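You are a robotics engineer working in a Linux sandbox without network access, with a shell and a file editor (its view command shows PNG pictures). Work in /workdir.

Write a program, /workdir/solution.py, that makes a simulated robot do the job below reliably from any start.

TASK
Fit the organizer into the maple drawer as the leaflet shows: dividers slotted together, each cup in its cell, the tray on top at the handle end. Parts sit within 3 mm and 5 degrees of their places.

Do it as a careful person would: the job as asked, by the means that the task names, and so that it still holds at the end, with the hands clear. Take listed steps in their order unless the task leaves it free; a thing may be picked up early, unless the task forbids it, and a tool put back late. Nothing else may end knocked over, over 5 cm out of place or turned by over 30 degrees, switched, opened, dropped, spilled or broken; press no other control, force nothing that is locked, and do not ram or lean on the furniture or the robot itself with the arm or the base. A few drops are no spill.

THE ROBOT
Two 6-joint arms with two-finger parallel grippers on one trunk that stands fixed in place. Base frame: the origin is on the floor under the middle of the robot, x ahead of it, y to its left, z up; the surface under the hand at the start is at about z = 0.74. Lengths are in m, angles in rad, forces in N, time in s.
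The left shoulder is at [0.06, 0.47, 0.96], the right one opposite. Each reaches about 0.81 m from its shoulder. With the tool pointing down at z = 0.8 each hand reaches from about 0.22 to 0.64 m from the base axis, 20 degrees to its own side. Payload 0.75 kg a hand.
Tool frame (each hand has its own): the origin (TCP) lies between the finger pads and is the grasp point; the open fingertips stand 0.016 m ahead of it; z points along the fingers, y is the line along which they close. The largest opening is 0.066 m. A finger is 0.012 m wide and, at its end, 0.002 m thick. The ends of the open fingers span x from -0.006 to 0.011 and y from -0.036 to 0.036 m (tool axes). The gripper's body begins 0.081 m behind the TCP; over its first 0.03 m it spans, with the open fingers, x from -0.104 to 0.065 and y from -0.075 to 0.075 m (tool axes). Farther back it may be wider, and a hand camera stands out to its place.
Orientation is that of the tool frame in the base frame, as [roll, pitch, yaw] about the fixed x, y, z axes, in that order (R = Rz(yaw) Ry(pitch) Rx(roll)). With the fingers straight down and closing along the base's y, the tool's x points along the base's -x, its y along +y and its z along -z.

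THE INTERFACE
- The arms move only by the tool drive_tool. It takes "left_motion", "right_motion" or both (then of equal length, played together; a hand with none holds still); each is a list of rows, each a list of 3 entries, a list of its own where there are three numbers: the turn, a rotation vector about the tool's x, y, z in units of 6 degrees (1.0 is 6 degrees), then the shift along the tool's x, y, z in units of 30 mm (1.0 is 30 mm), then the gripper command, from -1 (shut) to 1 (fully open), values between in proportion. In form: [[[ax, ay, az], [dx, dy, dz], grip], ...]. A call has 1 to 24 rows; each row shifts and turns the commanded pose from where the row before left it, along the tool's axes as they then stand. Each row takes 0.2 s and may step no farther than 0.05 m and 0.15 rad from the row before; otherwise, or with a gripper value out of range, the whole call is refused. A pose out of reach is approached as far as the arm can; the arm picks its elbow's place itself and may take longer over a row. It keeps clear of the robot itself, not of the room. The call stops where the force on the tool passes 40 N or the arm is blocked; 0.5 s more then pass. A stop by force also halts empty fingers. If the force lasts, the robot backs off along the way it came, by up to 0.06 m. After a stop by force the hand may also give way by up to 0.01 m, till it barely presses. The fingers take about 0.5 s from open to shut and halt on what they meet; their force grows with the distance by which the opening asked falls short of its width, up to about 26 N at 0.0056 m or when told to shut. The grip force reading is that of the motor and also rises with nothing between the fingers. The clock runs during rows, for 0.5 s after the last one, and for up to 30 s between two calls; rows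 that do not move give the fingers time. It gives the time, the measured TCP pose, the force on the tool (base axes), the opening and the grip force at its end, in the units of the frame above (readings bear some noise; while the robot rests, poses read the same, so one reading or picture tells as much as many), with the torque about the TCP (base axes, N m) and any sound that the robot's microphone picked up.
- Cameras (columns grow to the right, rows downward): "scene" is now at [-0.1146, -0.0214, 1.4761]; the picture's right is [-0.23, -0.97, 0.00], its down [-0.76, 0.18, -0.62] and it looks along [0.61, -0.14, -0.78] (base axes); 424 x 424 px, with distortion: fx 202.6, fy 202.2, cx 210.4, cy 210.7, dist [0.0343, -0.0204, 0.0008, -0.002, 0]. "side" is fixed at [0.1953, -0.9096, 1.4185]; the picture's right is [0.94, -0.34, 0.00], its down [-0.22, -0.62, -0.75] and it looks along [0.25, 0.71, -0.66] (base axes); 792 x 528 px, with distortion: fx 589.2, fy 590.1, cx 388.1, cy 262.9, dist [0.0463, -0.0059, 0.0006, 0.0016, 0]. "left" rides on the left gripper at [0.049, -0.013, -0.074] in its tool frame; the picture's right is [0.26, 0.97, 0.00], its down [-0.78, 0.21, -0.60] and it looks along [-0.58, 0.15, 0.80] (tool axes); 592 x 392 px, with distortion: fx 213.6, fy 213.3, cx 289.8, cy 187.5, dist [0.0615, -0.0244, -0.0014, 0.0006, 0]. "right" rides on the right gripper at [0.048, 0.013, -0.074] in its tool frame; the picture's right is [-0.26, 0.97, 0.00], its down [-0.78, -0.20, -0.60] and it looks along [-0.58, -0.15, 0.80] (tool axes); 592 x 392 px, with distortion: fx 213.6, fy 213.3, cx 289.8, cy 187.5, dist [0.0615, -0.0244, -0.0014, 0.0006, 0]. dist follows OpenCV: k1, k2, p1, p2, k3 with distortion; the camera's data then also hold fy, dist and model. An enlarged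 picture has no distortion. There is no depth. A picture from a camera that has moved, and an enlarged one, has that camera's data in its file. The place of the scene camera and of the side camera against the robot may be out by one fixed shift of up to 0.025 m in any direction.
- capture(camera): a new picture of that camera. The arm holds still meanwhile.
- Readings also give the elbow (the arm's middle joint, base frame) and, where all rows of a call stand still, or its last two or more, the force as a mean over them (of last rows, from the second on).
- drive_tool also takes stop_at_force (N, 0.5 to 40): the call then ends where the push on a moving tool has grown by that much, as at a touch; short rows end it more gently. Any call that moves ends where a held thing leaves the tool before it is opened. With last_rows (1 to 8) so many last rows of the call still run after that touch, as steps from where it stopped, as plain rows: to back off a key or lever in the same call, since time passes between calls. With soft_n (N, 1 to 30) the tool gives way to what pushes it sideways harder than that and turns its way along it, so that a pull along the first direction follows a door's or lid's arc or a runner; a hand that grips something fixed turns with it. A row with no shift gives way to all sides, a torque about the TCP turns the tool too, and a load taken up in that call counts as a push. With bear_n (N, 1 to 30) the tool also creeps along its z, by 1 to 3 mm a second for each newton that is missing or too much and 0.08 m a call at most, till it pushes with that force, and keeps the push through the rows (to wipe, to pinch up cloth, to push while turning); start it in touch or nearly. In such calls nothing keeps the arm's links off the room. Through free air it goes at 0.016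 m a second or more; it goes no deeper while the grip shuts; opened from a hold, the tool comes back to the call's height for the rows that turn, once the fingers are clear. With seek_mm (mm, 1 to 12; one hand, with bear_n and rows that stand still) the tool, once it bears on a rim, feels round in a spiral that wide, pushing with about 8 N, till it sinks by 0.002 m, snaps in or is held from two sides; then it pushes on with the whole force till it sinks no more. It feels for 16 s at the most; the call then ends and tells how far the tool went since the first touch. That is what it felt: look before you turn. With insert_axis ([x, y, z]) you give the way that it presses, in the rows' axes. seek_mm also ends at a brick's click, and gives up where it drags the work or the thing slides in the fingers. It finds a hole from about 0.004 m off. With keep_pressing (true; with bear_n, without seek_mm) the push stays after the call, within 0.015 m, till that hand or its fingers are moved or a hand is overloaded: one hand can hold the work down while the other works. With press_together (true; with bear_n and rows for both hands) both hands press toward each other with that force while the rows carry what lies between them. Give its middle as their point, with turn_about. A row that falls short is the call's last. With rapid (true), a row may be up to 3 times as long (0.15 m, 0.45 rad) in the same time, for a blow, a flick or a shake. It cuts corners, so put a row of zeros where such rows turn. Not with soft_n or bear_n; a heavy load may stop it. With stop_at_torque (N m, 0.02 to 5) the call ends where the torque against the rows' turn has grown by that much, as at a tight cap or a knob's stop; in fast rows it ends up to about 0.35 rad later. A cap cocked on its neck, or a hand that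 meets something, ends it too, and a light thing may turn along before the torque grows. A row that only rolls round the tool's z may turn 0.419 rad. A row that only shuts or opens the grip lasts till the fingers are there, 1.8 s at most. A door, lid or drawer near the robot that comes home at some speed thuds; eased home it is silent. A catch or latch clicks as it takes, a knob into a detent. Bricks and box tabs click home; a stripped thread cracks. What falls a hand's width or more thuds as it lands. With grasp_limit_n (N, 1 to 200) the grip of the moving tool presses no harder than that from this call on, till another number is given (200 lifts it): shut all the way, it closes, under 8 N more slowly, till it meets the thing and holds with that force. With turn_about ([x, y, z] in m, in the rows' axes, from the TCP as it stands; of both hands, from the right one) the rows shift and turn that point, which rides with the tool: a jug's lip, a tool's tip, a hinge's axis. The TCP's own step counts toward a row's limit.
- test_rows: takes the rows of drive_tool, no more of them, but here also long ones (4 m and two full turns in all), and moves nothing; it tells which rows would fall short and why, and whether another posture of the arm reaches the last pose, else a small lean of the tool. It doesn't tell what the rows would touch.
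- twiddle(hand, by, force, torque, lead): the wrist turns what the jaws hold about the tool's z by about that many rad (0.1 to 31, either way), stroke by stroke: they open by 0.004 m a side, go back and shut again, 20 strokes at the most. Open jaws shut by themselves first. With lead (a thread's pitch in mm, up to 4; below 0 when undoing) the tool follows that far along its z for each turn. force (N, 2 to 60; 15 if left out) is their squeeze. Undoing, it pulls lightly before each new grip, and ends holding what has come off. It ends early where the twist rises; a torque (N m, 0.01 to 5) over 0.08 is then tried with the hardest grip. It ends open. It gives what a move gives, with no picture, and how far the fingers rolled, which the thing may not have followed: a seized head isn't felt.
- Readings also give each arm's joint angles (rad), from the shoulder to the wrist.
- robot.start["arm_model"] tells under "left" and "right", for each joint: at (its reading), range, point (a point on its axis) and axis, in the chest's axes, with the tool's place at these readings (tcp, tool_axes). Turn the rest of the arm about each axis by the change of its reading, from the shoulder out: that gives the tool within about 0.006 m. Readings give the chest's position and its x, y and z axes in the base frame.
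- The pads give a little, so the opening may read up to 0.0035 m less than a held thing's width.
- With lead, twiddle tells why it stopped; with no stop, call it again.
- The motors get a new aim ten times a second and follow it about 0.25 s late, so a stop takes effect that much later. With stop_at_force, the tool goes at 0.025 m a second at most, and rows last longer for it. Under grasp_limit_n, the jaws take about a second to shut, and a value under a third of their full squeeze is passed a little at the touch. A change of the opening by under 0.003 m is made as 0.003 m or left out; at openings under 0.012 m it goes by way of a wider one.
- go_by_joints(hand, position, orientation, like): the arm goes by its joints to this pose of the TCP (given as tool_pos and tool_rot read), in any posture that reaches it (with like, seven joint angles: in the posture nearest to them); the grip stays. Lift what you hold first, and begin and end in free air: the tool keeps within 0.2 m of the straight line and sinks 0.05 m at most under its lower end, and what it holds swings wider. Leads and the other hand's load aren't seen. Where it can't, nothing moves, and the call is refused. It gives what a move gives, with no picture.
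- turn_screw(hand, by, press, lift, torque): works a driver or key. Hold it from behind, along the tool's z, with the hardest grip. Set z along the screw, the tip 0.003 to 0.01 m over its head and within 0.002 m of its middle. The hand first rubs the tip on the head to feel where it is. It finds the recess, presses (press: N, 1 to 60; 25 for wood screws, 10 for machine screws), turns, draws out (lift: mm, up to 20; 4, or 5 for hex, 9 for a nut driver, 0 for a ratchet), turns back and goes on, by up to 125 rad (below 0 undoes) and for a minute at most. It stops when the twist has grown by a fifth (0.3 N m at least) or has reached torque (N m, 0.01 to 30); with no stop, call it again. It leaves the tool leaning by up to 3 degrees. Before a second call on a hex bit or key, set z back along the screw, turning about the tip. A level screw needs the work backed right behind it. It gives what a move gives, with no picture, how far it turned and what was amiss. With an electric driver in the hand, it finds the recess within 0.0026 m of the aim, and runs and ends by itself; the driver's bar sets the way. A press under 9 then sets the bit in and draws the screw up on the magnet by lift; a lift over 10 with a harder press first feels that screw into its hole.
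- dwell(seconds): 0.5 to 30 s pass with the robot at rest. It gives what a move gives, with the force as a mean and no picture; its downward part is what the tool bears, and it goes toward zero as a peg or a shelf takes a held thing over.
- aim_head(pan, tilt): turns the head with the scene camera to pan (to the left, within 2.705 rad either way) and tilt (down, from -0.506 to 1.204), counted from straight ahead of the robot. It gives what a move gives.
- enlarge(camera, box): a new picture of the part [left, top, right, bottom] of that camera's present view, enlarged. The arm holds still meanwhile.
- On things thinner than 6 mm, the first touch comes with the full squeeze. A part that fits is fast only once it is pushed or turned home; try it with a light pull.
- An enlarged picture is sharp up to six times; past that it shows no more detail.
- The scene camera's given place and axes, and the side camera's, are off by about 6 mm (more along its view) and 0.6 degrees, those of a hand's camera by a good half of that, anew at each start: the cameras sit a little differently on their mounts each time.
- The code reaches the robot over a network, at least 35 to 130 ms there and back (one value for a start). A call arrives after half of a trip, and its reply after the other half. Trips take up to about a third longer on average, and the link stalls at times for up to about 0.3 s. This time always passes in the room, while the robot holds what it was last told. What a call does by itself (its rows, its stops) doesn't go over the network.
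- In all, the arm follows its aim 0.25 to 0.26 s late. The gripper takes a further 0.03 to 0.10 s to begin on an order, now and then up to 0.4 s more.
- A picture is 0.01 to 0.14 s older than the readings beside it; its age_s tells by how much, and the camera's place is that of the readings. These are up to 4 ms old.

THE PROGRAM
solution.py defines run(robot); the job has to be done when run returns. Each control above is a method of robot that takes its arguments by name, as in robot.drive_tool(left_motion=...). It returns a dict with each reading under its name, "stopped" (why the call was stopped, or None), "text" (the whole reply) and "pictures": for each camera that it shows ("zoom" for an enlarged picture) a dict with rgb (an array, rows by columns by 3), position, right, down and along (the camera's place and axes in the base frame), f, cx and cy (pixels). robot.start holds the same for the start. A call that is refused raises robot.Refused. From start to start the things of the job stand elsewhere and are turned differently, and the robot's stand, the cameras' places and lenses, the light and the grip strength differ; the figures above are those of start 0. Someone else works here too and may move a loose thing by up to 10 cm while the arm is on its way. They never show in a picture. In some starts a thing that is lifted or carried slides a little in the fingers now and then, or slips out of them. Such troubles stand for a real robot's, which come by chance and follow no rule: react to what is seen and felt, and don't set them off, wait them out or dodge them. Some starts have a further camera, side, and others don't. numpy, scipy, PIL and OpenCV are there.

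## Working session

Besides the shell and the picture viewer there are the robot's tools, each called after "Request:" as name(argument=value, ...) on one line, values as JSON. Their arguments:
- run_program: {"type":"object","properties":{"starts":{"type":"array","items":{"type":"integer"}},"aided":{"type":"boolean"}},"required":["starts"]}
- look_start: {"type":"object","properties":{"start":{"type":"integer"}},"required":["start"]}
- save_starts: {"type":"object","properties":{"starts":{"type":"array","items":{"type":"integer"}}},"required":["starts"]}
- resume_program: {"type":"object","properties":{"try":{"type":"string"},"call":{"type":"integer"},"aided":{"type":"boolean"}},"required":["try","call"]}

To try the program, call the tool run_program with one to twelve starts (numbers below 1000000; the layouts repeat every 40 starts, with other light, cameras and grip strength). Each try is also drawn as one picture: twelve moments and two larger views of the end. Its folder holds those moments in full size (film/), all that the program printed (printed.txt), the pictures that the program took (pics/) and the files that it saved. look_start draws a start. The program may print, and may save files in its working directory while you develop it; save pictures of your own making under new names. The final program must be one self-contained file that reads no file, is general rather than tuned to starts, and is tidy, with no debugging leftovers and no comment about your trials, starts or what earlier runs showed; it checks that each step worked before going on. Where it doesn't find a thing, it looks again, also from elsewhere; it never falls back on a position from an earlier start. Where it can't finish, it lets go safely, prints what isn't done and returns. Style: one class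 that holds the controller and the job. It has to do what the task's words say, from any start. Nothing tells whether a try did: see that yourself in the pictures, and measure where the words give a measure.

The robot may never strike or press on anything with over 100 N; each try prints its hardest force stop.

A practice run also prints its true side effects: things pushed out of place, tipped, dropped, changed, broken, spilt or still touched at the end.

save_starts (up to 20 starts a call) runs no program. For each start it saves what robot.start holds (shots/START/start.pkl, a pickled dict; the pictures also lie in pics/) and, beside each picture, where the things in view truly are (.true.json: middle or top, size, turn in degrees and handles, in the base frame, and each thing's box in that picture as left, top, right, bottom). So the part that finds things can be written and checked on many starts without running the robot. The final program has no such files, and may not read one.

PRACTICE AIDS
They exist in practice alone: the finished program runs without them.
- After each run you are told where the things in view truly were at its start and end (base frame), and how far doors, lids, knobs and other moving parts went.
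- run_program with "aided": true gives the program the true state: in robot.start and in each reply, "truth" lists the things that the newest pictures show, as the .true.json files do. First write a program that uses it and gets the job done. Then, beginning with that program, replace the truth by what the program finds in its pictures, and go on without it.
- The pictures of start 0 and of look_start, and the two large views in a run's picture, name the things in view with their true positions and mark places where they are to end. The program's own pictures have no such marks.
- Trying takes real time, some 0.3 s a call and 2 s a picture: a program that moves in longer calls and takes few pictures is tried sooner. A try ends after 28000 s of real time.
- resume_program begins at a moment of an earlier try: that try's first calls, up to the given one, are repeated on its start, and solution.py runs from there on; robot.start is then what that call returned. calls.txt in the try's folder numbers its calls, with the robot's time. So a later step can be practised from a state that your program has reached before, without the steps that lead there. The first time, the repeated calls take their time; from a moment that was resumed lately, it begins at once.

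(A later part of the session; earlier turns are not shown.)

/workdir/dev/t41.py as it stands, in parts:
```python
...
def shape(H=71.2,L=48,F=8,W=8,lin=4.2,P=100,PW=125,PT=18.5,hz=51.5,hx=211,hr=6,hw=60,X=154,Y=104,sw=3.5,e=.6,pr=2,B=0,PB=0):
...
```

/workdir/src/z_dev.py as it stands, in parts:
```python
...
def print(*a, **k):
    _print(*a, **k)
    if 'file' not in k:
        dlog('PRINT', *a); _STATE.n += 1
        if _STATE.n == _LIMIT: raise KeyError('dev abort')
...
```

```bash
cd /workdir; show(){ echo == $1; cut -c1-$3 runs/034_start$1/dev.txt | grep -v ' mv \|jaws\|travel' | sed -n '/STAGE/,$p' | head -$2; }; show 21 16 170; show 8 48 170; show 24 30 190; for s in 11 33; do show $s 100 140 | grep -v look; done
```

```text
== 21
[64] STAGE far [ 0.75 -0.36  0.74] 0.775
[64] POKE ['blue cup'] t=142.8
[75] FORGET ['blue cup'] t=173.9
[75] INSTALL ['blue cup'] t=173.9
[78] LOCATE ['blue cup'] t=173.9
[81]   look 2.2s slr bc:91/98/93 = 0.93 [95, 95, 96, 94, -26] inn [ 0.82 -0.34  0.74]   vs truth [ 5  1 -2] tilt 0
[84]   look 0.3s slr bc:91/98/94 = 0.93 [97, 98] inn [-0.5  0.   0.2  0.   0.   0. ]   vs truth [ 5  1 -2] tilt 0
[84] RAKE ['blue cup'] t=173.9
[84] POKE ['blue cup'] t=173.9
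[84] POKE ['blue cup'] t=173.9
[84] POKE ['blue cup'] t=173.9
[97] FORGET ['blue cup'] t=211.7
[97] PRINT blue cup: no way to carry it
[97] INSTALL ['blue cup'] t=211.7
[100] LOCATE ['blue cup'] t=211.7
[103]   look 4.6s slr bc:86/98/96 = 0.93 [95, 94, 98, -27] inn [ 0.83 -0.37  0.74]   vs truth [ 3  1 -2] tilt 0
== 8
[75] STAGE lying [ 0.6  -0.58  0.82] [-0.1   0.94  0.33] 25
[77] FORGET ['blue cup'] t=153.2
[81] FORGET ['blue cup'] t=164.1
[81] INSTALL ['blue cup'] t=164.1
[86] LOCATE ['blue cup'] t=170.0
[90]   look 3.2s slr bc:59/42/62 = 0.54 [39, 41, -158, -38, -32] inn [ 0.59 -0.47  0.74]   vs truth [-8  0 -2] tilt 180
[94]   look 2.4s slr bc:31/28/11 = 0.00 [-24, -32, -25, -24] inn [ 0.56 -0.71  0.74]   vs truth [ -44 -248    3] tilt 180
[98]   look 4.3s slr bc:16/31/17 = 0.00 [-20, -35, -32, -31] inn [ 0.65 -0.71  0.74]   vs truth [  43 -248    3] tilt 180
[102]   look 11.3s slr bc:98/75/98 = 0.89 [-153, -154, 76, 76, 76] inn [ 0.6  -0.47  0.8 ]   vs truth [-6 -2 -2] tilt 180
[105]   look 0.9s slr bc:96/74/98 = 0.87 [74, 75] inn [ 0.5  0.   0.2 -0.  -0.1  0. ]   vs truth [-6 -2 -2] tilt 180
[105] PLAN blue cup 1.0s cost 8.0 right tip [ 0.  0. 16.] z [0. 0. 1.] w 53 RELAY
[105] GRASP ['blue cup', 'right'] t=188.4
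[109]   look 1.1s slr bc:91/75/76 = 0.80 [62, 64] inn [-0.3  0.5 -0.9  0.1  0.1  0.1]   vs truth [-7 -2 -1] tilt 180
[114]   look 1.2s slr bc:88/82/78 = 0.81 [66, 66] inn [-0.1  0.   0.   0.   0.1  0.1]   vs truth [-7 -2 -1] tilt 180
[118]   look 0.6s slr bc:74/55/77 = 0.68 [43, 46] inn [ 0.3 -0.1  0.1  0.  -0.  -0. ]   vs truth [-7 -2 -1] tilt 180
[119] SET_DOWN ['blue cup'] t=207.5
[122] LET_GO ['blue cup'] t=217.9
[129]   look 0.8s slr bc:94/94/87 = 0.91 [84, 85] inn [ 0.  -0.7  0.6 -0.9 -0.3 -0.6]   vs truth [-6 -2 -1] tilt 180
[129] PLAN blue cup 1.7s cost 8.0 right tip [ 0.  0. 16.] z [0. 0. 1.] w 53 RELAY
[129] GRASP ['blue cup', 'right'] t=228.6
[134]   look 2.3s slr bc:92/96/99 = 0.94 [84, 86] inn [-0.2 -0.3 -0.1  0.1  0.2  0.1]   vs truth [-6 -2 -1] tilt 180
[138]   look 2.2s slr bc:91/90/94 = 0.90 [81, 81] inn [-0.1  0.  -0.   0.1  0.   0.1]   vs truth [-6 -2 -1] tilt 180
[142]   look 1.6s slr bc:82/75/95 = 0.83 [69, 70] inn [-0.1 -0.1  0.   0.   0.1 -0.1]   vs truth [-6 -2 -1] tilt 180
[143] SET_DOWN ['blue cup'] t=244.1
[146] LET_GO ['blue cup'] t=253.7
[150] INSTALL ['blue cup'] t=263.7
[153]   look 0.9s slr bc:98/94/87 = 0.92 [85, 86] inn [ 0.8  0.1  2.7  0.1 -0.3 -0.4]   vs truth [-7 -2 -1] tilt 180
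[153] PLAN blue cup 0.8s cost 8.1 right tip [ 0.  0. 16.] z [0.   0.09 1.  ] w 53 RELAY
[153] GRASP ['blue cup', 'right'] t=263.7
[157]   look 1.7s slr bc:89/94/96 = 0.92 [79, 81] inn [-0.3 -0.   0.1 -0.1  0.1  0. ]   vs truth [-7 -2 -1] tilt 180
[161]   look 0.6s slr bc:84/86/93 = 0.87 [73, 73] inn [-0.1  0.1 -0.   0.1 -0.1 -0. ]   vs truth [-7 -2 -1] tilt 180
[165]   look 1.4s slr bc:78/77/91 = 0.82 [61, 64] inn [-0.2  0.2 -0.   0.  -0.1 -0. ]   vs truth [-7 -2 -1] tilt 180
[166] SET_DOWN ['blue cup'] t=277.8
[169] LET_GO ['blue cup'] t=287.2
[175]   look 1.3s slr bc:98/96/87 = 0.93 [88, 88] inn [ 0.1  1.   2.2 -0.   0.  -0.2]   vs truth [-7 -1 -1] tilt 180
[175] PLAN blue cup 0.7s cost 8.1 right tip [ 0.  0. 16.] z [0.   0.09 1.  ] w 53 RELAY
[175] GRASP ['blue cup', 'right'] t=295.1
[179]   look 0.5s slr bc:91/94/97 = 0.93 [83, 83] inn [-0.2  0.   0.  -0.1  0.1  0.1]   vs truth [-7 -1 -1] tilt 180
[183]   look 0.5s slr bc:86/90/93 = 0.89 [78, 79] inn [-0.1  0.  -0.1  0.1 -0.  -0.1]   vs truth [-7 -1 -1] tilt 180
[187]   look 0.7s slr bc:76/88/92 = 0.85 [64, 64] inn [-0.1  0.2 -0.   0.  -0.  -0.1]   vs truth [-7 -1 -1] tilt 180
[188] SET_DOWN ['blue cup'] t=309.0
[191] LET_GO ['blue cup'] t=318.6
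[194] INSTALL ['blue cup'] t=326.2
[197]   look 0.4s slr bc:96/96/86 = 0.92 [90, 90] inn [-0.1  0.4 -0.2  0.1 -0.2  0.1]   vs truth [-6 -2 -1] tilt 180
[197] PLAN blue cup 0.4s cost 8.5 right tip [ 0.  0. 16.] z [ 0.   -0.26  0.97] w 53 RELAY
[197] GRASP ['blue cup', 'right'] t=326.2
[201]   look 0.5s slr bc:88/86/96 = 0.89 [83, 85] inn [-0.1  0.1 -0.1  0.2  0.2 -0.1]   vs truth [-6 -2 -1] tilt 180
[205]   look 0.3s slr bc:89/81/96 = 0.88 [79, 81] inn [ 0.2 -0.   0.   0.1 -0.  -0. ]   vs truth [-6 -2 -1] tilt 180
== 24
[75] STAGE lying [ 0.62 -0.25  0.81] [-0.13 -0.99  0.08] 310
[79] FORGET ['blue cup'] t=167.6
[82] FORGET ['blue cup'] t=176.8
[82] INSTALL ['blue cup'] t=176.8
[86] LOCATE ['blue cup'] t=178.7
[90]   look 2.6s slr bc:52/53/53 = 0.52 [34, 34, -41, -40] inn [ 0.62 -0.28  0.74]   vs truth [-7 -5 -2] tilt 84
[95]   look 1.9s slr bc:30/9/5 = 0.00 [-39, -40, -42] inn [ 0.79 -0.2   0.74]   vs truth [162  80   2] tilt 84
[100]   look 4.1s slr bc:17/14/3 = 0.11 [-50, -44, -51, -53] inn [ 0.57 -0.25  0.74]   vs truth [-61  30   2] tilt 84
[104]   look 3.0s slr bc:86/84/65 = 0.00 [-136, -133, -164, -164, -165] inn [ 0.64 -0.25  0.76]   vs truth [ 4 -6 -7] tilt 84
[108]   look 1.4s slr bc:73/80/75 = 0.00 [-145, -143] inn [ 0.63 -0.31  0.77]   vs truth [ 4 -7 -6] tilt 84
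[110] LOCATE ['blue cup'] t=205.7
[114]   look 3.9s slr bc:51/57/17 = 0.41 [-167, 5, -41, -40] inn [ 0.61 -0.28  0.74]   vs truth [-10  -2   1] tilt 84
[118]   look 0.5s slr bc:1/11/2 = 0.05 [-49, -52] inn [ 0.59 -0.21  0.74]   vs truth [-39  64   2] tilt 84
[123]   look 1.9s slr bc:7/8/6 = 0.00 [-49] inn [ 0.78 -0.16  0.74]   vs truth [152 120   2] tilt 84
[128]   look 2.9s slr bc:17/31/10 = 0.20 [-165, -164, -139, -20, -169] inn [ 0.6  -0.27  0.77]   vs truth [ -3 -14   0] tilt 84
[132]   look 3.6s slr bc:23/21/5 = 0.15 [-136, -136, -27, -138, -34] inn [ 0.65 -0.27  0.77]   vs truth [  0 -12   0] tilt 84
[136]   look 1.6s slr bc:15/38/17 = 0.23 [-18, -17, -36, -32] inn [ 0.66 -0.3   0.77]   vs truth [  3 -19   0] tilt 84
[138] LOCATE ['blue cup'] t=238.1
[142]   look 8.1s slr bc:20/11/3 = 0.11 [-173, -171, -47] inn [ 0.62 -0.28  0.74]   vs truth [-13  -8   2] tilt 84
[147]   look 1.6s slr bc:15/15/7 = 0.00 [-46, -44, -52, -40, -50] inn [ 0.78 -0.09  0.74]   vs truth [153 189   2] tilt 84
[152]   look 3.0s slr bc:2/11/5 = 0.00 [-237, -41, -232] inn [ 0.55 -0.19  0.74]   vs truth [-85  91   2] tilt 84
[155]   look 2.8s slr bc:3/5/4 = 0.00 [-48, -46] inn [ 0.52 -0.19  0.74]   vs truth [-108   91    2] tilt 84
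[160]   look 4.0s slr bc:67/53/50 = 0.55 [32, 33, 33, 32, 33] inn [ 0.62 -0.28  0.8 ]   vs truth [-7 -4 -1] tilt 84
[163]   look 3.9s slr bc:59/70/41 = 0.00 [-165, -168, -179, -176, -174] inn [ 0.62 -0.29  0.73]   vs truth [-2 -4 -7] tilt 84
[163] PRINT blue cup: no sight of the blue cup
[163] INSTALL ['blue cup'] t=262.3
[166] LOCATE ['blue cup'] t=262.3
[169]   look 2.8s slr bc:16/2/15 = 0.11 [-173, -168, -39, -42] inn [ 0.62 -0.28  0.74]   vs truth [-7 -1  2] tilt 84
[174]   look 3.8s slr bc:28/10/8 = 0.00 [-35, -33, -44, -51] inn [ 0.76 -0.04  0.74]   vs truth [131 241   2] tilt 84
[179]   look 1.9s slr bc:21/3/5 = 0.00 [-40, -36, -41] inn [ 0.79 -0.2   0.74]   vs truth [162  80   2] tilt 84
== 11
[62] STAGE far [ 0.68 -0.39  0.74] 0.775
[62] POKE ['blue cup'] t=138.9
[62] stage failed no way to touch it
[62] STAGE far [ 0.68 -0.39  0.74] 0.768
[62] POKE ['blue cup'] t=138.9
[75] FORGET ['blue cup'] t=178.8
[75] INSTALL ['blue cup'] t=178.8
[78] LOCATE ['blue cup'] t=178.8
[87] PLAN blue cup 0.7s cost 11.3 right tip [-16.   0.  49.] z [ 0.77  0.   -0.64] w 56 RELAY
[87] GRASP ['blue cup', 'right'] t=188.9
[101] SET_DOWN ['blue cup'] t=204.6
[105] LET_GO ['blue cup'] t=218.3
[113] PLAN blue cup 0.4s cost 0.0 right tip [ 0.  0. 44.] z [-0.09  0.   -1.  ] w 55 z 0.008
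[113] GRASP ['blue cup', 'right'] t=231.0
[130] PLAN blue cup 0.0s cost 0.0 right tip [ 1.  0. 45.] z [-0.09 -0.01 -1.  ] w 0 z 0.008
[130] PUT ['blue cup'] t=248.3
[167] LET_GO ['blue cup', 'drawer'] t=304.3
[171] INSPECT ['blue cup'] t=314.7
[174] INSPECT ['blue cup'] t=314.7
[177] PRINT Every part is in its place.
== 33
[62] STAGE far [ 0.68 -0.41  0.75] 0.775
[62] POKE ['blue cup'] t=145.8
[62] stage failed no way to touch it
[62] STAGE far [ 0.68 -0.41  0.75] 0.768
[62] POKE ['blue cup'] t=145.8
[62] stage failed no way to touch it
[62] STAGE far [ 0.68 -0.41  0.75] 0.76
[62] POKE ['blue cup'] t=145.8
[74] FORGET ['blue cup'] t=184.4
[74] INSTALL ['blue cup'] t=184.4
[77] LOCATE ['blue cup'] t=184.4
[83] PLAN blue cup 0.3s cost 2.3 right tip [-26.  -8.  44.] z [ 0.   -0.57 -0.82] w 3 z 0.008
[83] GRASP ['blue cup', 'right'] t=184.4
[101] PLAN blue cup 0.0s cost 0.1 right tip [-26.  -8.  45.] z [ 0.02 -0.58 -0.82] w 0 z 0.008
[101] PUT ['blue cup'] t=206.5
[136] LET_GO ['blue cup', 'drawer'] t=257.6
[140] INSPECT ['blue cup'] t=267.2
[143] INSPECT ['blue cup'] t=267.2
[146] PRINT Every part is in its place.
```

```bash
cd /workdir; show(){ echo == $1; cut -c1-$3 runs/034_start$1/dev.txt | grep -v ' mv \|jaws\|travel' | sed -n '/STAGE/,$p' | head -$2; }; show 7 75 165 | awk '!/look/ || /inn \[ ?0\.[0-9]+ +-?0\.[0-9]+ +0\.[78]/ || NR<16'; for s in 17 0 3 16; do show $s 100 150 | grep 'STAGE\|PLAN\|PRINT\|RAKE\|=='; done; sed -n '/RAKE/,/FORGET/p' runs/034_start21/dev.txt | head -22 | cut -c1-150; ls runs/034_start24 | head -30 | tr '\n' ' '
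```

```text
== 7
[92] STAGE lying [ 0.66 -0.55  0.79] [-0.22  0.92  0.32] 148
[96] FORGET ['blue cup'] t=189.6
[100] FORGET ['blue cup'] t=199.7
[100] INSTALL ['blue cup'] t=199.7
[105] LOCATE ['blue cup'] t=204.4
[109]   look 2.3s slr bc:69/58/54 = 0.60 [40, 41, 38, -36] inn [ 0.64 -0.5   0.75]   vs truth [-9  6  5] tilt 79
[113]   look 2.0s slr bc:6/14/4 = 0.07 [-51, -50, -33] inn [ 0.69 -0.55  0.74]   vs truth [ 44 -42  -1] tilt 79
[117]   look 4.7s slr bc:62/60/62 = 0.61 [-161, 39, 38, -146, 37] inn [ 0.64 -0.52  0.8 ]   vs truth [-3  0 -1] tilt 79
[120]   look 9.4s slr bc:73/61/52 = 0.61 [42, 40, 41, 41, -188] inn [ 0.64 -0.5   0.75]   vs truth [-9  5  4] tilt 79
[122] LOCATE ['blue cup'] t=226.1
[126]   look 9.4s slr bc:8/22/2 = 0.09 [-195, -224, -38, -38] inn [ 0.66 -0.54  0.74]   vs truth [ 13 -24  -1] tilt 79
[129]   look 3.3s slr bc:68/67/60 = 0.64 [-148, -204, -197, -147, 40] inn [ 0.64 -0.52  0.8 ]   vs truth [-4  0  0] tilt 79
[133]   look 2.2s slr bc:74/63/45 = 0.59 [-205, -14, -33, 32, -212] inn [ 0.64 -0.51  0.8 ]   vs truth [-5  1  0] tilt 79
[137]   look 0.3s slr bc:0/10/0 = 0.00 [-37] inn [ 0.69 -0.54  0.77]   vs truth [ 24 -46  -3] tilt 79
[141] PLAN blue cup 3.2s cost 7.4 right tip [ 0.  0. 16.] z [0.   0.17 0.98] w 53 > tip [  0. -26.  44.] z [ 0.5   0.   -0.87] w 3 at [ 0.37 -0.1   0.99]
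[141] GRASP ['blue cup', 'right'] t=246.5
[157] FORGET ['blue cup'] t=266.5
[157] PRINT blue cup: the blue cup isn't where it was
[160] INSTALL ['blue cup'] t=277.4
[163] LOCATE ['blue cup'] t=277.4
[166]   look 3.1s slr bc:61/42/51 = 0.51 [31, 31, -25, -38] inn [ 0.65 -0.5   0.74]   vs truth [-3  0  0] tilt 89
[171]   look 2.0s slr bc:19/0/12 = 0.00 [-39, -41, -36] inn [ 0.55 -0.73  0.74]   vs truth [-110 -229    0] tilt 89
[176]   look 1.3s slr bc:26/25/19 = 0.00 [-29, -15, -22] inn [ 0.82 -0.73  0.74]   vs truth [ 164 -229    0] tilt 89
[181]   look 1.9s slr bc:8/0/0 = 0.00 [-48, -46] inn [ 0.6  -0.44  0.74]   vs truth [-56  64   0] tilt 89
[185]   look 6.0s slr bc:89/88/79 = 0.84 [64, 63, 64, 19, -196] inn [ 0.65 -0.48  0.77]   vs truth [ 7 -2 -6] tilt 89
[188] PLAN blue cup 1.5s cost 7.3 right tip [ 0.  8. 25.] z [ 0.   -0.87  0.5 ] w 54 > tip [  8. -26.  44.] z [ 0.5   0.   -0.87] w 3 at [0.33 0.04 0.94]
[188] GRASP ['blue cup', 'right'] t=302.5
[206] PLAN blue cup 0.6s cost 7.4 right tip [-0.  8. 24.] z [-0.04 -0.87  0.5 ] w 0 > tip [  8. -26.  44.] z [ 0.5   0.   -0.87] w 3 at [0.33 0.04 0.94]
[206] HAND_OVER ['blue cup'] t=323.7
[211] GRASP ['blue cup', 'left'] t=332.6
[231] PRINT blue cup: the fingers didn't close on it
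[234] INSTALL ['blue cup'] t=363.7
[246] PLAN blue cup 0.4s cost 8.3 right tip [ 0. 12. 36.] z [-0.02 -0.12  0.99] w 0 > tip [  8. -26.  44.] z [ 0.57  0.   -0.82] w 3 at [0.35 0.04 1.02]
[246] HAND_OVER ['blue cup'] t=371.7
[250] GRASP ['blue cup', 'left'] t=389.8
[268] PRINT blue cup: it has moved
[272] INSTALL ['blue cup'] t=420.9
[277] PLAN blue cup 0.4s cost 8.5 right tip [ 1. 14. 38.] z [0.   0.16 0.99] w 0 > tip [  8. -26.  44.] z [ 0.57  0.   -0.82] w 3 at [ 0.38 -0.11  0.99]
[277] HAND_OVER ['blue cup'] t=427.7
[282] GRASP ['blue cup', 'left'] t=438.7
[305] PRINT blue cup: the fingers didn't close on it
[309] INSTALL ['blue cup'] t=480.4
[320] PLAN blue cup 0.4s cost 8.2 right tip [-0. 19. 41.] z [-0.02  0.79  0.61] w 0 > tip [  8. -26.  44.] z [ 0.5   0.   -0.87] w 3 at [ 0.36 -0.1   0.93]
[320] HAND_OVER ['blue cup'] t=487.5
[324] GRASP ['blue cup', 'left'] t=505.6
== 17
[81] STAGE lying [ 0.63 -0.34  0.8 ] [-0.68 -0.71  0.15] 1
[112] PLAN blue cup 0.4s cost 8.1 right tip [ 0.  8. 25.] z [ 0.   -0.98  0.17] w 54 RELAY
[121] PRINT blue cup: it has moved
[127] PLAN blue cup 0.7s cost 8.7 right tip [ 0.  8. 25.] z [ 0.   -0.87  0.5 ] w 54 RELAY
[150] PLAN blue cup 0.4s cost 8.2 right tip [ 0.  8. 25.] z [ 0.   -1.   -0.09] w 54 RELAY
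[155] PRINT blue cup: the blue cup isn't where it was
[191] PLAN blue cup 0.5s cost 7.4 right tip [ 0.  0. 44.] z [ 0.    0.77 -0.64] w 55 RELAY
[219] PLAN blue cup 0.5s cost 0.6 right tip [ 0. 26. 44.] z [-0.09  0.   -1.  ] w 3 z 0.008
[239] PLAN blue cup 0.0s cost 0.0 right tip [ 1. 25. 44.] z [-0.1  -0.   -0.99] w 0 z 0.008
[285] PRINT Every part is in its place.
== 0
[78] STAGE lying [ 0.67 -0.56  0.8 ] [-0.55  0.77  0.32] 129
[110] PLAN blue cup 1.7s cost 0.5 right tip [ 0.  0. 44.] z [ 0.    0.34 -0.94] w 55 z 0.008
[130] PLAN blue cup 0.0s cost 0.0 right tip [-1. -0. 44.] z [ 0.    0.34 -0.94] w 0 z 0.008
[180] PRINT Every part is in its place.
== 3
[78] STAGE lying [ 0.61 -0.42  0.81] [-0.35 -0.86  0.37] 17
[95] PLAN blue cup 0.6s cost 0.0 right tip [ 0.  0. 44.] z [ 0.   -0.09 -1.  ] w 55 z 0.008
[114] PLAN blue cup 0.0s cost 0.0 right tip [ 0. -1. 43.] z [ 0.   -0.08 -1.  ] w 0 z 0.008
[155] PRINT Every part is in its place.
== 16
[77] STAGE lying [ 0.81 -0.51  0.81] [-0.92 -0.26  0.31] 492
[111] PLAN blue cup 1.1s cost 2.5 right tip [ 0.  0. 44.] z [ 0.   -0.57 -0.82] w 55 z 0.008
[128] PLAN blue cup 0.0s cost 0.2 right tip [-0.  1. 43.] z [-0.01 -0.56 -0.83] w 0 z 0.008
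[180] PRINT Every part is in its place.
[84] RAKE ['blue cup'] t=173.9
[84] POKE ['blue cup'] t=173.9
[84] POKE ['blue cup'] t=173.9
[84] POKE ['blue cup'] t=173.9
[85]     jaws right 0.0 0.0
[87]     mv r n23 d522.2 err [-1.3  4.5 -1.7] q [ 6 -1  7  6 -6 -7] w 0.0
[87]     travel right 8.1s [0.14 1.07 0.72 0.32 0.46 0.6 ]
[88]     mv r n5 d47.1 err [-0.8  4.9  0.8] q [ 5 -1 -1 11  3 -5] w 0.0
[89]     mv r n2 d5.0 err [-0.   1.6  0.3] q [ 2  1 -4 -6  3  5] w 0.0
[90]     mv r n2 d1.6 err [-1.1  1.1 -0.7] q [ 2 -1  0 -7  8  9] w 0.0
[91]     mv r n2 d1.7 err [0.2 0.3 0.6] q [  2   1  -8 -25   8  27] w 0.0
[92]     mv r n7 d22.6 err [4.3 1.1 9.5] q [  1  -2 -16  -2  -5   0] w 0.0
[93]     mv r n13 d43.2 err [ 1.2  0.3 -0.6] q [ 1  6 -9 -6  0 10] w 0.0
[94]     mv r n13 d45.3 err [ 1.6 -1.3 -0.7] q [ 0  5 -7 -7 -8  4] w 0.0
[95]     mv r n6 d58.7 err [ 2.6 -0.5  1.7] q [ 0  4 -9  3 -6  0] w 0.0
[96]     mv r n20 d456.8 err [-0.5 -1.   1.2] q [-13  -2  -2  16   5 -19] w 0.0
[96]     travel right 5.6s [-0.07 -0.71  2.2   0.18  0.94 -0.59]
[97]     jaws right 0.066 0.066
[97] FORGET ['blue cup'] t=211.7
[106] RAKE ['blue cup'] t=211.7
[106] POKE ['blue cup'] t=211.7
[106] POKE ['blue cup'] t=211.7
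calls.txt dev.txt film film.png fit008.jpg fit009.jpg fit011.jpg fit013.jpg fit015.jpg fit017.jpg fit020.jpg fit022.jpg fit024.jpg fit027.jpg fit037.jpg fit042.jpg fit047.jpg fit052.jpg fit057.jpg fit062.jpg fit066.jpg fit070.jpg fit075.jpg fit090.jpg fit095.jpg fit100.jpg fit104.jpg fit108.jpg fit114.jpg fit118.jpg 
```

```bash
cd /workdir; python - <<'E'
import cv2,numpy as np
ims=[cv2.imread(f'runs/034_start24/fit{n:03d}.jpg') for n in (90,104,108)]
W=max(i.shape[1] for i in ims)
im=np.vstack([cv2.copyMakeBorder(i,0,0,0,W-i.shape[1],0) for i in ims]); cv2.imwrite('v/a24.png',cv2.resize(im,None,fx=.66,fy=.66,interpolation=cv2.INTER_AREA))
E
```

```text
(no output)
```

View /workdir/v/a24.png

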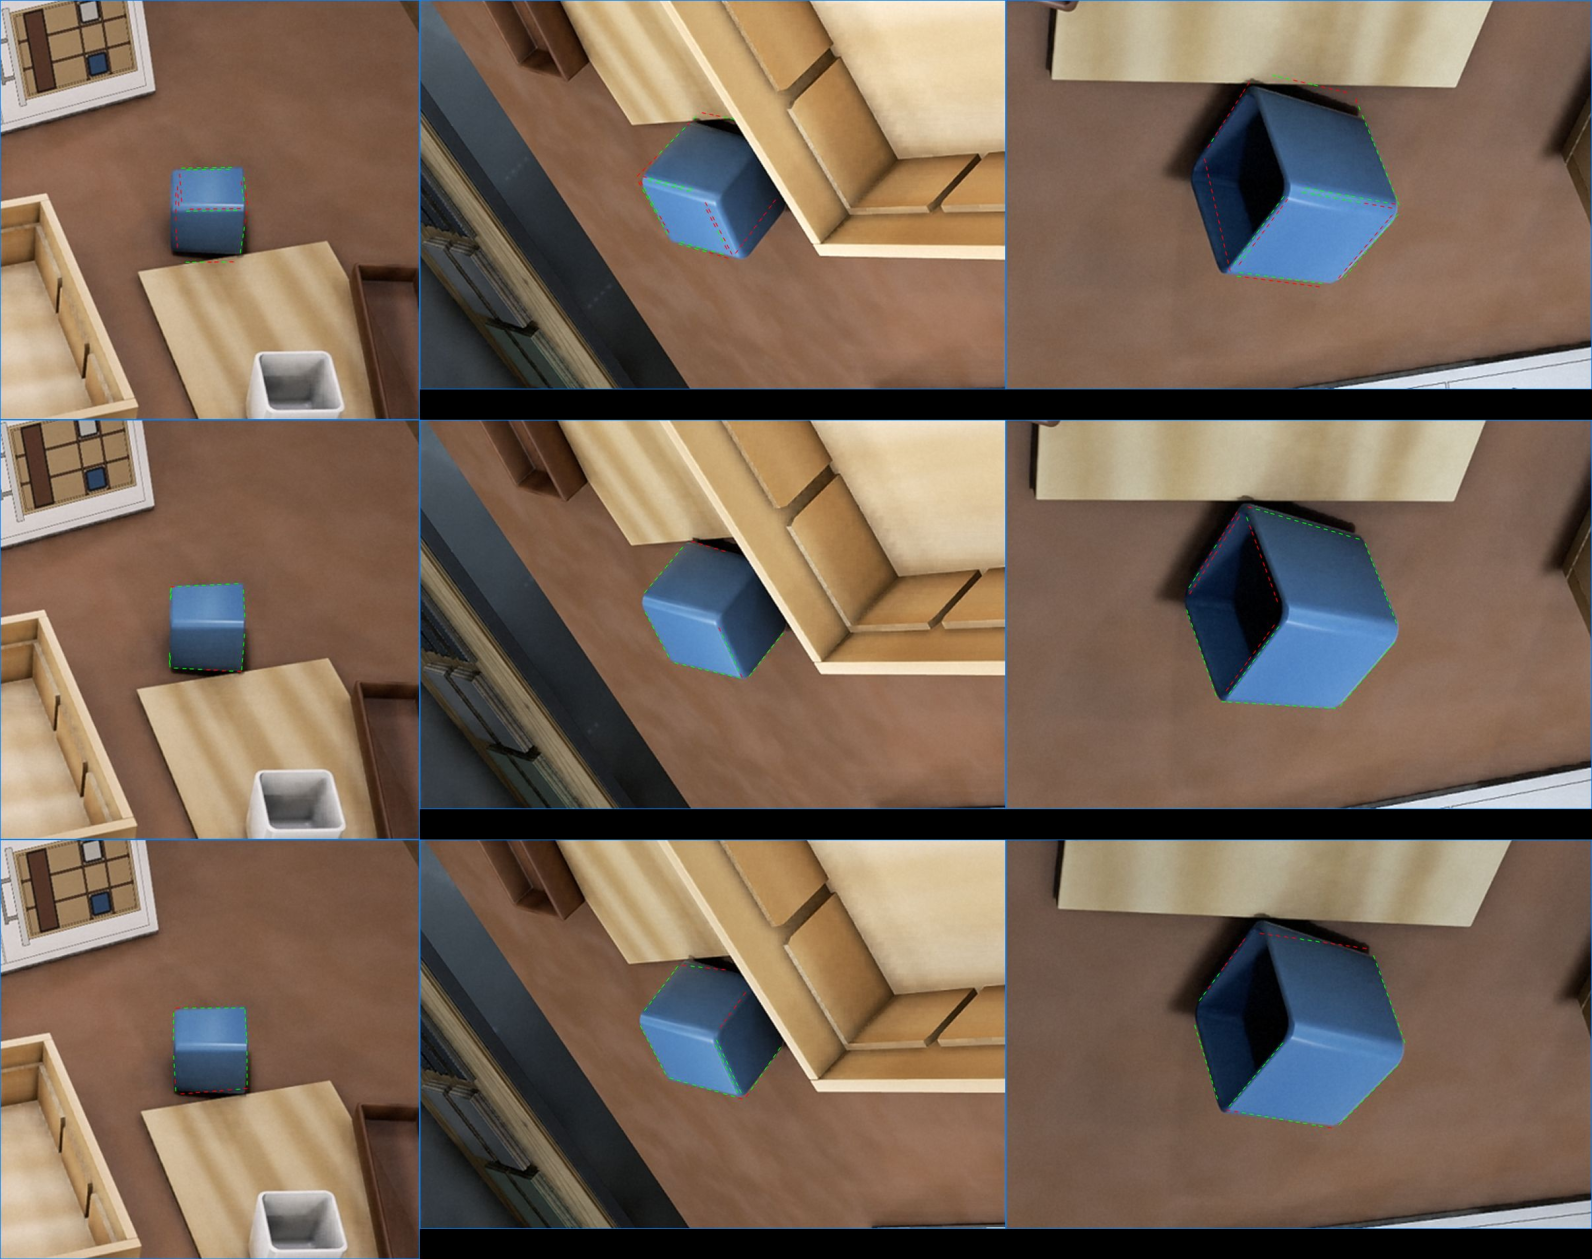

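```bash
cd /workdir; awk -F'[][]' '$2>=206 && $2<=232' runs/034_start7/dev.txt | cut -c1-170; python - <<'E'
import cv2,numpy as np,glob
fs=[f for f in sorted(glob.glob('runs/034_start7/fit*.jpg')) if 211<=int(f[-7:-4])<=231]; print(fs)
ims=[cv2.imread(f) for f in fs[-3:]]
W=max(i.shape[1] for i in ims)
im=np.vstack([cv2.copyMakeBorder(i,0,0,0,W-i.shape[1],0) for i in ims]); cv2.imwrite('v/a7.png',cv2.resize(im,None,fx=.6,fy=.6,interpolation=cv2.INTER_AREA))
E
```

```text
[206]   look 1.3s slr bc:64/56/89 = 0.71 [44, 44] inn [-0.7  0.4  0.3 -0.1  2.3  1.3]   vs truth [ 2 -1 -3] tilt 88
[206] PLAN blue cup 0.6s cost 7.4 right tip [-0.  8. 24.] z [-0.04 -0.87  0.5 ] w 0 > tip [  8. -26.  44.] z [ 0.5   0.   -0.87] w 3 at [0.33 0.04 0.94]
[206] HAND_OVER ['blue cup'] t=323.7
[208]     mv r n18 d634.4 err [-0.8  0.6 -2.3] q [ 3  5 -1 -5  1  2] w 0.0542
[208]     travel right 12.1s [ 1.12  0.39  1.52 -0.15  0.49  0.01]
[211]   look 1.3s slr bc:77/21/81 = 0.56 [27, 30] inn [-0.4  2.8 -1.7  2.8  0.  -0.2]   vs truth [ 3 -1 -4] tilt 103
[211] GRASP ['blue cup', 'left'] t=332.6
[212]     jaws left 0.022 0.0218
[213]     mv l n16 d256.0 err [ 0.1 -1.8 -0.6] q [ 3  4 -6  2 -1 -2] w 0.0218
[213]     travel left 5.8s [ 0.41  0.81  1.23  1.19  1.82 -0.59]
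[216]   look 0.8s slr bc:82/28/84 = 0.61 [29, 29] inn [-0.4 -0.7  0.1 -1.   0.4 -0.1]   vs truth [ 3 -1 -3] tilt 103
[217]     mv l n4 d28.5 err [0.4 0.2 0.3] q [-1 -1  2  3  0  1] w 0.0218
[220]   look 0.6s slr bc:67/14/86 = 0.52 [21, 21] inn [-0.1  0.  -0.   0.   0.1 -0. ]   vs truth [ 2 -1 -3] tilt 103
[221]     mv l n4 d30.7 err [16.5 14.5  0.9] q [-46  -3   1  -3   2  -3] w 0.0218
[222]     mv l n3 d22.0 err [16.3 13.  -0.8] q [-42   2  -4  -4   0  -1] w 0.0215
[223]     mv l n3 d20.9 err [14.4 12.7 -2.1] q [-39   1   1  -8  -2   0] w 0.0211
[226]   look 0.9s slr bc:67/12/90 = 0.53 [19, 18] inn [ 0.2  0.9 -1.2  3.3 -0.4  0.5]   vs truth [ 3 -2 -4] tilt 97
[227]     mv l n3 d26.8 err [ 9.9  7.7 -4.2] q [-24   6  -6 -15  -5   2] w 0.0211
[228]     mv l n2 d13.2 err [ 7.   5.  -3.3] q [-17   6  -3  -6  -4   3] w 0.0207
[229]     mv l n2 d9.2 err [ 2.8  1.6 -3.1] q [-6  5 -2 -4 -4  3] w 0.0207
[230]     jaws left 0.0 0.0
[231]     jaws left 0.022 0.0215
[231] PRINT blue cup: the fingers didn't close on it
[232]     mv l n6 d59.8 err [-20.3 -17.8   4.4] q [54 -7  6 13  3 -5] w 0.0218
['runs/034_start7/fit211.jpg', 'runs/034_start7/fit216.jpg', 'runs/034_start7/fit220.jpg', 'runs/034_start7/fit226.jpg']
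```

View /workdir/v/a7.png

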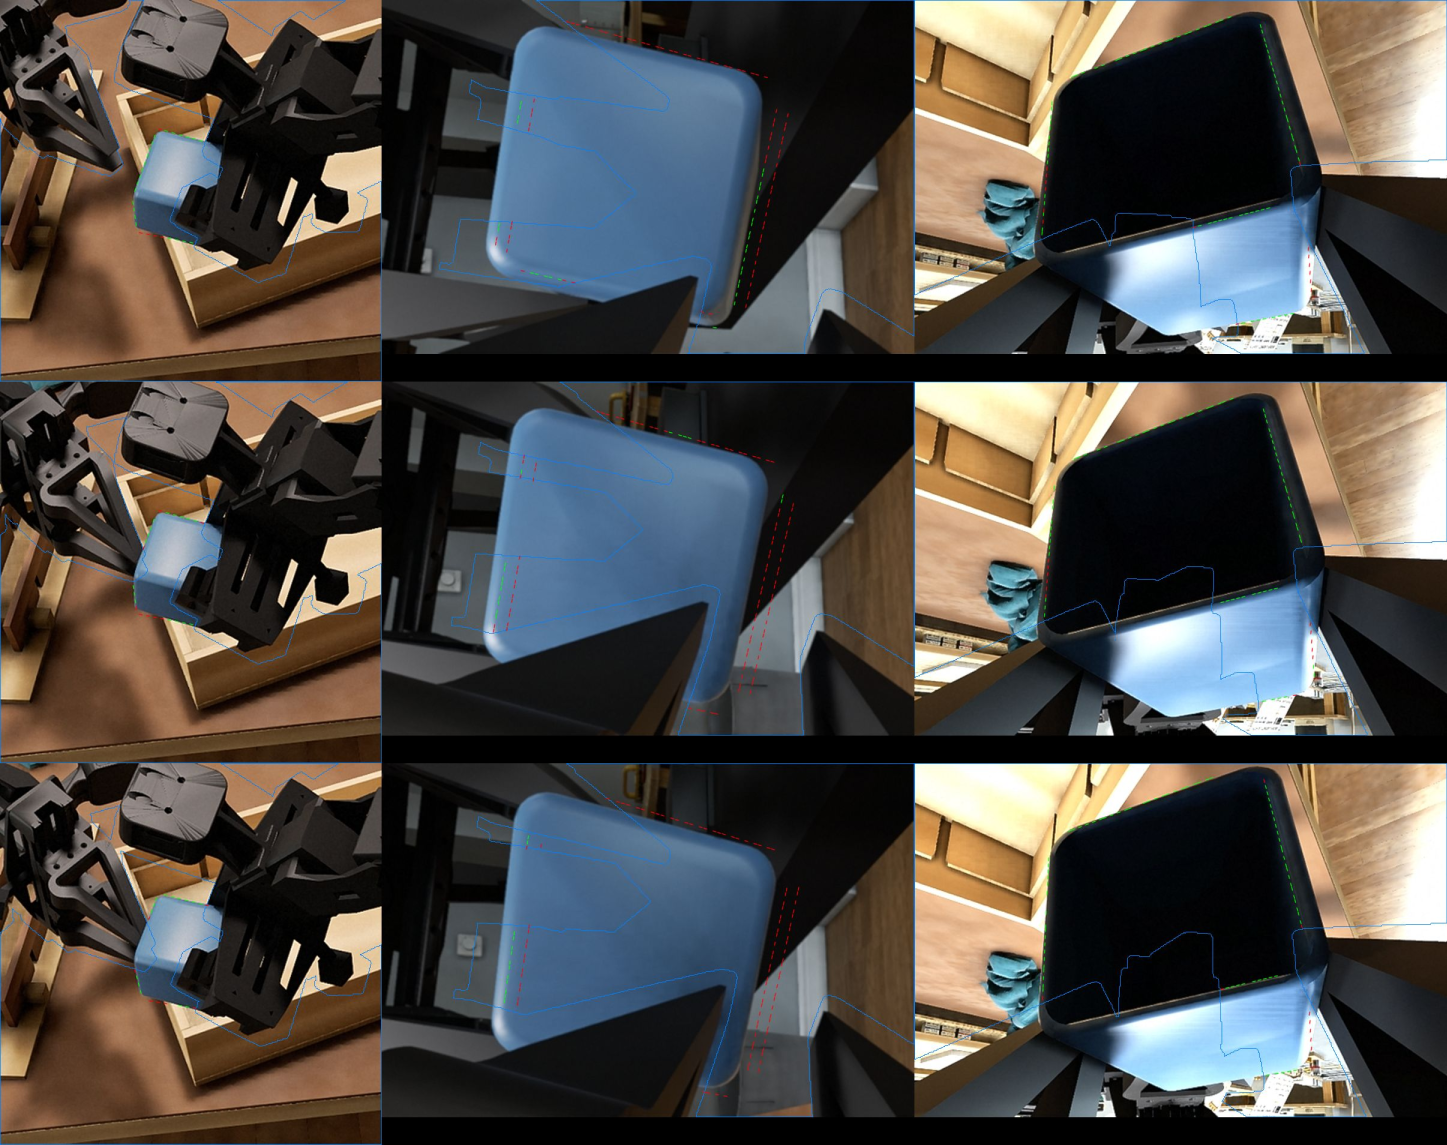

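```bash
cd /workdir; grep -n "^def \|^[A-Z_, ]* = " src/b_vision.py; sed -n '/^def slots_shown/,$p' src/b_vision.py; sed -n '/^def make_view/,/^def outline/p' src/b_vision.py
```

```text
7:FAINT, CONFIRMED, FOUND, SURE = 0.3, 0.45, 0.62, 0.75
8:SUNK = 3 * MM
11:def camera_pose(picture):
15:def make_view(picture):
33:def stitch(tiles):
47:def project(view, points):
53:def sample(image, pixels):
57:def cast(view, pixels, bodies, favourite, shrink=0.0):
80:def pick(record, keep):
84:def join(records):
88:def spaced(view, points, along, gap):
100:def outline(view, bodies, k, gap=8, clean=True):
126:def agreement(seen, expected):
132:def edges_near(view, e, reach, keep):
150:def slots_shown(view, divider, others):
161:def blueness(view, cup, others):
170:def sight(views, bodies, root, state, limit):
190:def match(e, state, limit, starts):
220:def fit(views, bodies, root, reach):
def slots_shown(view, divider, others):
    """How well a picture bears out a divider's slots: above zero for, below zero against."""
    shape, e = divider[0], outline(view, [divider, *others], 0, 5)
    e = pick(e, (shape.along[e.index, 0] == 0) & (np.abs(shape.points[e.index, 0]) < shape.high.max() - 5 * MM))
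    if not len(e.index):
        return 0.0
    weight = edges_near(view, e, int(np.clip(3 * MM * view.f / e.depth.mean(), 2, 20)), 1)[1][:, 0]
    _, edge, size = np.unique(e.edge, return_inverse=True, return_counts=True)
    return (weight - 0.25) @ size[edge] ** -0.5


def blueness(view, cup, others):
    """The log ratio of blue to red just inside a cup's visible edges."""
    e = outline(view, [cup, *others], 0, 4)
    inside = (e.pixel[:, None] + [[-2.5], [2.5]] * e.normal[:, None])[e.sides == cup[0].material[0]]
    column, row = inside.clip(0, np.array(view.free.shape[::-1]) - 1).astype(int).T
    red, _, blue = np.log(view.rgb[row, column] + 8.0).T
    return blue - red


def sight(views, bodies, root, state, limit):
    """The edge points of the first bodies in all views, how they move with the state, and the pictures' edges near them."""
    parts = []
    for v, (view, twists) in enumerate(zip(views, root)):
        moved = [(shape, nudge(pose, own @ state)) for (shape, pose), own in zip(bodies, twists)] + bodies[len(twists):]
        for k, own in enumerate(twists):
            e = outline(view, moved, k)
            count, pair = len(e.index), v * len(twists) + k
            if count:
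                pull = np.c_[e.normal * view.f, -(e.normal * (e.pixel - view.centre)).sum(1)]
                pull = pull / e.depth[:, None] @ view.pose[:3, :3].T
                e.gain = np.c_[pull, np.cross(e.point - moved[k][1][:3, 3], pull)] @ own
                doubt = np.percentile(np.linalg.norm(e.gain, axis=1), 80)
                e.distance, e.weight = edges_near(view, e, int(np.clip(3 * min(doubt, limit) + 3, 5, 70)), 5 if limit > 5 else 3)
                e.pair, e.doubt, e.edge = np.full(count, pair), np.full(count, doubt), e.edge + 1000 * pair
                e.noise = (0.2 * MM * view.f / e.depth) ** 2
                parts.append(e)
    return join(parts) if parts else None


def match(e, state, limit, starts):
    """Slides edge points onto the pictures' edges, from several starts, within `limit` pixels."""
    gain, unit, wide = e.gain, np.eye(len(state)), np.minimum(e.doubt, limit)
    _, edge, size = np.unique(e.edge, return_inverse=True, return_counts=True)
    share = size[edge] ** -0.5
    moves = np.random.default_rng(0).normal(size=(starts if wide.max() > 1.2 else 1, len(state))) * (wide / e.doubt).min()
    moves[0] = 0
    for blur in np.maximum(np.outer(0.75 ** np.arange(13), np.maximum(0.35 * wide, 1)), np.sqrt(0.8 + e.noise)):
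        miss = e.distance - (moves @ gain.T)[..., None]
        odds = e.weight * np.exp(-0.5 * (miss / blur[:, None]) ** 2)
        trust = share / (odds.sum(2) + 0.1) / blur ** 2
        stiffness = (gain.T * (odds.sum(2) * trust)[:, None]) @ gain + unit
        push = ((odds * miss).sum(2) * trust) @ gain - state - moves
        moves = moves + 1.3 * np.linalg.solve(stiffness, push[..., None])[..., 0]
    merit = (np.log1p(odds.max(2) / 0.1) - 0.7) @ share - 0.5 * ((state + moves) ** 2).sum(1)
    results = []
    for k in np.argsort(-merit):
        if len(results) < 3 and all(np.abs(gain @ (moves[k] - other.move)).max() > 4 for other in results):
            chosen = np.arange(len(gain)), odds[k].argmax(1)
            good = odds[k][chosen] / (odds[k][chosen] + 0.1)
            count, shown = np.bincount(e.pair), np.bincount(e.pair, good > 0.6)
            # The points of one edge share their errors, so each edge counts as two readings.
            trust = good / (0.16 + np.bincount(edge, good)[edge] / 2 * (0.06 + e.noise))
            trust *= ((shown > CONFIRMED * count) | (count < 10))[e.pair]
            information = gain.T * trust @ gain + unit
            found = state + np.linalg.solve(information, gain.T * trust @ e.distance[chosen] - state)
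            results.append(Record(state=found, move=moves[k], merit=merit[k], information=information, edges=e, good=good > 0.6))
    return results


def fit(views, bodies, root, reach):
    """The state that best lays the first bodies' edges on those of all the pictures.

    In each view each of these bodies is nudged by root[view, body] @ state; the state is a priori a unit normal."""
    beam = [Record(state=np.zeros(root.shape[-1]))]
    for limit, starts, keep in ((reach, 64, 3), (min(reach, 5), 16, 2), (1.5, 1, 1), (1.0, 1, 1)):
        sights = [(sight(views, bodies, root, guess.state, limit), guess.state) for guess in beam]
        results = [result for e, state in sights if e for result in match(e, state, limit, starts)]
        results.sort(key=lambda result: -result.merit)
        if not results:
            return None
        beam = [result for result in results[:keep] if result.merit > results[0].merit - 30]
    best, pairs = beam[0], root.shape[:2]
    best.count, good = (np.bincount(best.edges.pair, values, np.prod(pairs)).reshape(pairs) for values in (None, best.good))
    best.share = good / np.maximum(best.count, 1)
    return best
def make_view(picture):
    """A picture without distortion, with its gradients and its colours in log terms."""
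    rgb, f = np.ascontiguousarray(picture["rgb"]), picture["f"]
    free = np.ones(rgb.shape[:2], np.uint8)
    if "dist" in picture:
        lens, ideal = (np.array([[f, 0, picture["cx"]], [0, fy, picture["cy"]], [0, 0, 1]]) for fy in (picture["fy"], f))
        maps = cv2.initUndistortRectifyMap(lens, np.array(picture["dist"], float), None, ideal, rgb.shape[1::-1], cv2.CV_32FC1)
        rgb = cv2.remap(rgb, *maps, cv2.INTER_CUBIC, borderMode=cv2.BORDER_REPLICATE)
        free = cv2.erode(cv2.remap(free, *maps, cv2.INTER_NEAREST), np.ones((3, 3)))
    smooth = cv2.GaussianBlur(rgb.astype(np.float32), (0, 0), 0.8)
    red, green, blue = np.log(smooth + 8).transpose(2, 0, 1)
    bright = (red + green + blue) / 3
    # Shade warms every colour; the terms in `bright` take that out.
    look = np.dstack([bright, green - (red + blue) / 2 + 0.06 * bright, blue - red - 0.45 * bright])
    return Record(rgb=rgb, f=f, centre=np.array([picture["cx"], picture["cy"]]), free=free, pose=camera_pose(picture),
                  gx=cv2.Sobel(smooth, -1, 1, 0) / 8, gy=cv2.Sobel(smooth, -1, 0, 1) / 8, look=look)


def stitch(tiles):
    """Enlarged pictures of one camera, joined into one."""
    f = np.mean([tile["f"] for tile in tiles])
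    centres = np.array([[tile["cx"], tile["cy"]] for tile in tiles])
    centre = centres.max(0)
    size = (centre - centres.min(0) + tiles[0]["rgb"].shape[1::-1]).astype(int)
    rgb = np.zeros((size[1], size[0], 3), np.uint8)
    for tile, own in zip(tiles, centres):
        scale = f / tile["f"]
        cv2.warpAffine(np.ascontiguousarray(tile["rgb"]), np.c_[np.eye(2) * scale, centre - scale * own],
                       tuple(size.tolist()), rgb, cv2.INTER_LINEAR, cv2.BORDER_TRANSPARENT)
    return dict(tiles[0], rgb=rgb, f=f, cx=centre[0], cy=centre[1])


def project(view, points):
    """The pixels and depths of points."""
    local = apply(inv(view.pose), points)
    return view.centre + view.f * local[..., :2] / np.maximum(local[..., 2:], MM), local[..., 2]


def sample(image, pixels):
    return cv2.remap(image, pixels.astype(np.float32), None, cv2.INTER_LINEAR)


def cast(view, pixels, bodies, favourite, shrink=0.0):
    """What the pixels would show: depth, material, face and whether that face looks up.

    The favourite body still shows where it is reckoned to be sunk a little into another."""
    rays = np.c_[(pixels - view.centre) / view.f, np.ones(len(pixels))] @ view.pose[:3, :3].T
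    every = np.arange(len(rays))
    depth, material = np.full(len(rays), 9.0), np.full(len(rays), TABLE)
    face, top = np.full(len(rays), -1), np.ones(len(rays), int)
    for k, (shape, pose) in enumerate(bodies):
        eye, way = apply(inv(pose), view.pose[:3, 3]), (rays @ pose[:3, :3])[:, None] + 1e-12
        ends = (shape.low + shrink - eye) / way, (shape.high - shrink - eye) / way
        entry = np.minimum(*ends)
        reach = entry.max(2)
        reach[(reach > np.maximum(*ends).min(2)) | (reach < 0)] = np.inf
        box = reach.argmin(1)
        reach = reach[every, box] + SUNK * (k != favourite)
        hit = reach < depth
        axis = entry[every, box].argmax(1)[hit]
        depth[hit], material[hit] = reach[hit], shape.material[box[hit]]
        face[hit], top[hit] = 3 * k + axis, np.abs(pose[2, axis]) > 0.7
    return depth, material, face, top


def pick(record, keep):
    return Record(**{name: values[keep] for name, values in vars(record).items()})


def join(records):
    return Record(**{name: np.concatenate([vars(record)[name] for record in records]) for name in vars(records[0])})


def spaced(view, points, along, gap):
    """Those points of straight edges that lie in the free part of a view, some pixels apart."""
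    pixel, depth = project(view, points)
    tangent = project(view, points + along * MM)[0] - pixel
    step = np.linalg.norm(tangent, axis=1) + 1e-9
    keep = (depth > 0.03) & (pixel > 4).all(1) & (pixel < np.array(view.free.shape[::-1]) - 5).all(1)
    keep[keep] = view.free[pixel[keep, 1].astype(int), pixel[keep, 0].astype(int)]
    keep &= np.diff(np.cumsum(step * keep) // gap, prepend=-1) > 0
    return pick(Record(index=np.arange(len(points)), point=points, pixel=pixel, depth=depth,
                       normal=tangent[:, ::-1] * [-1, 1] / step[:, None]), keep)


def outline(view, bodies, k, gap=8, clean=True):
```

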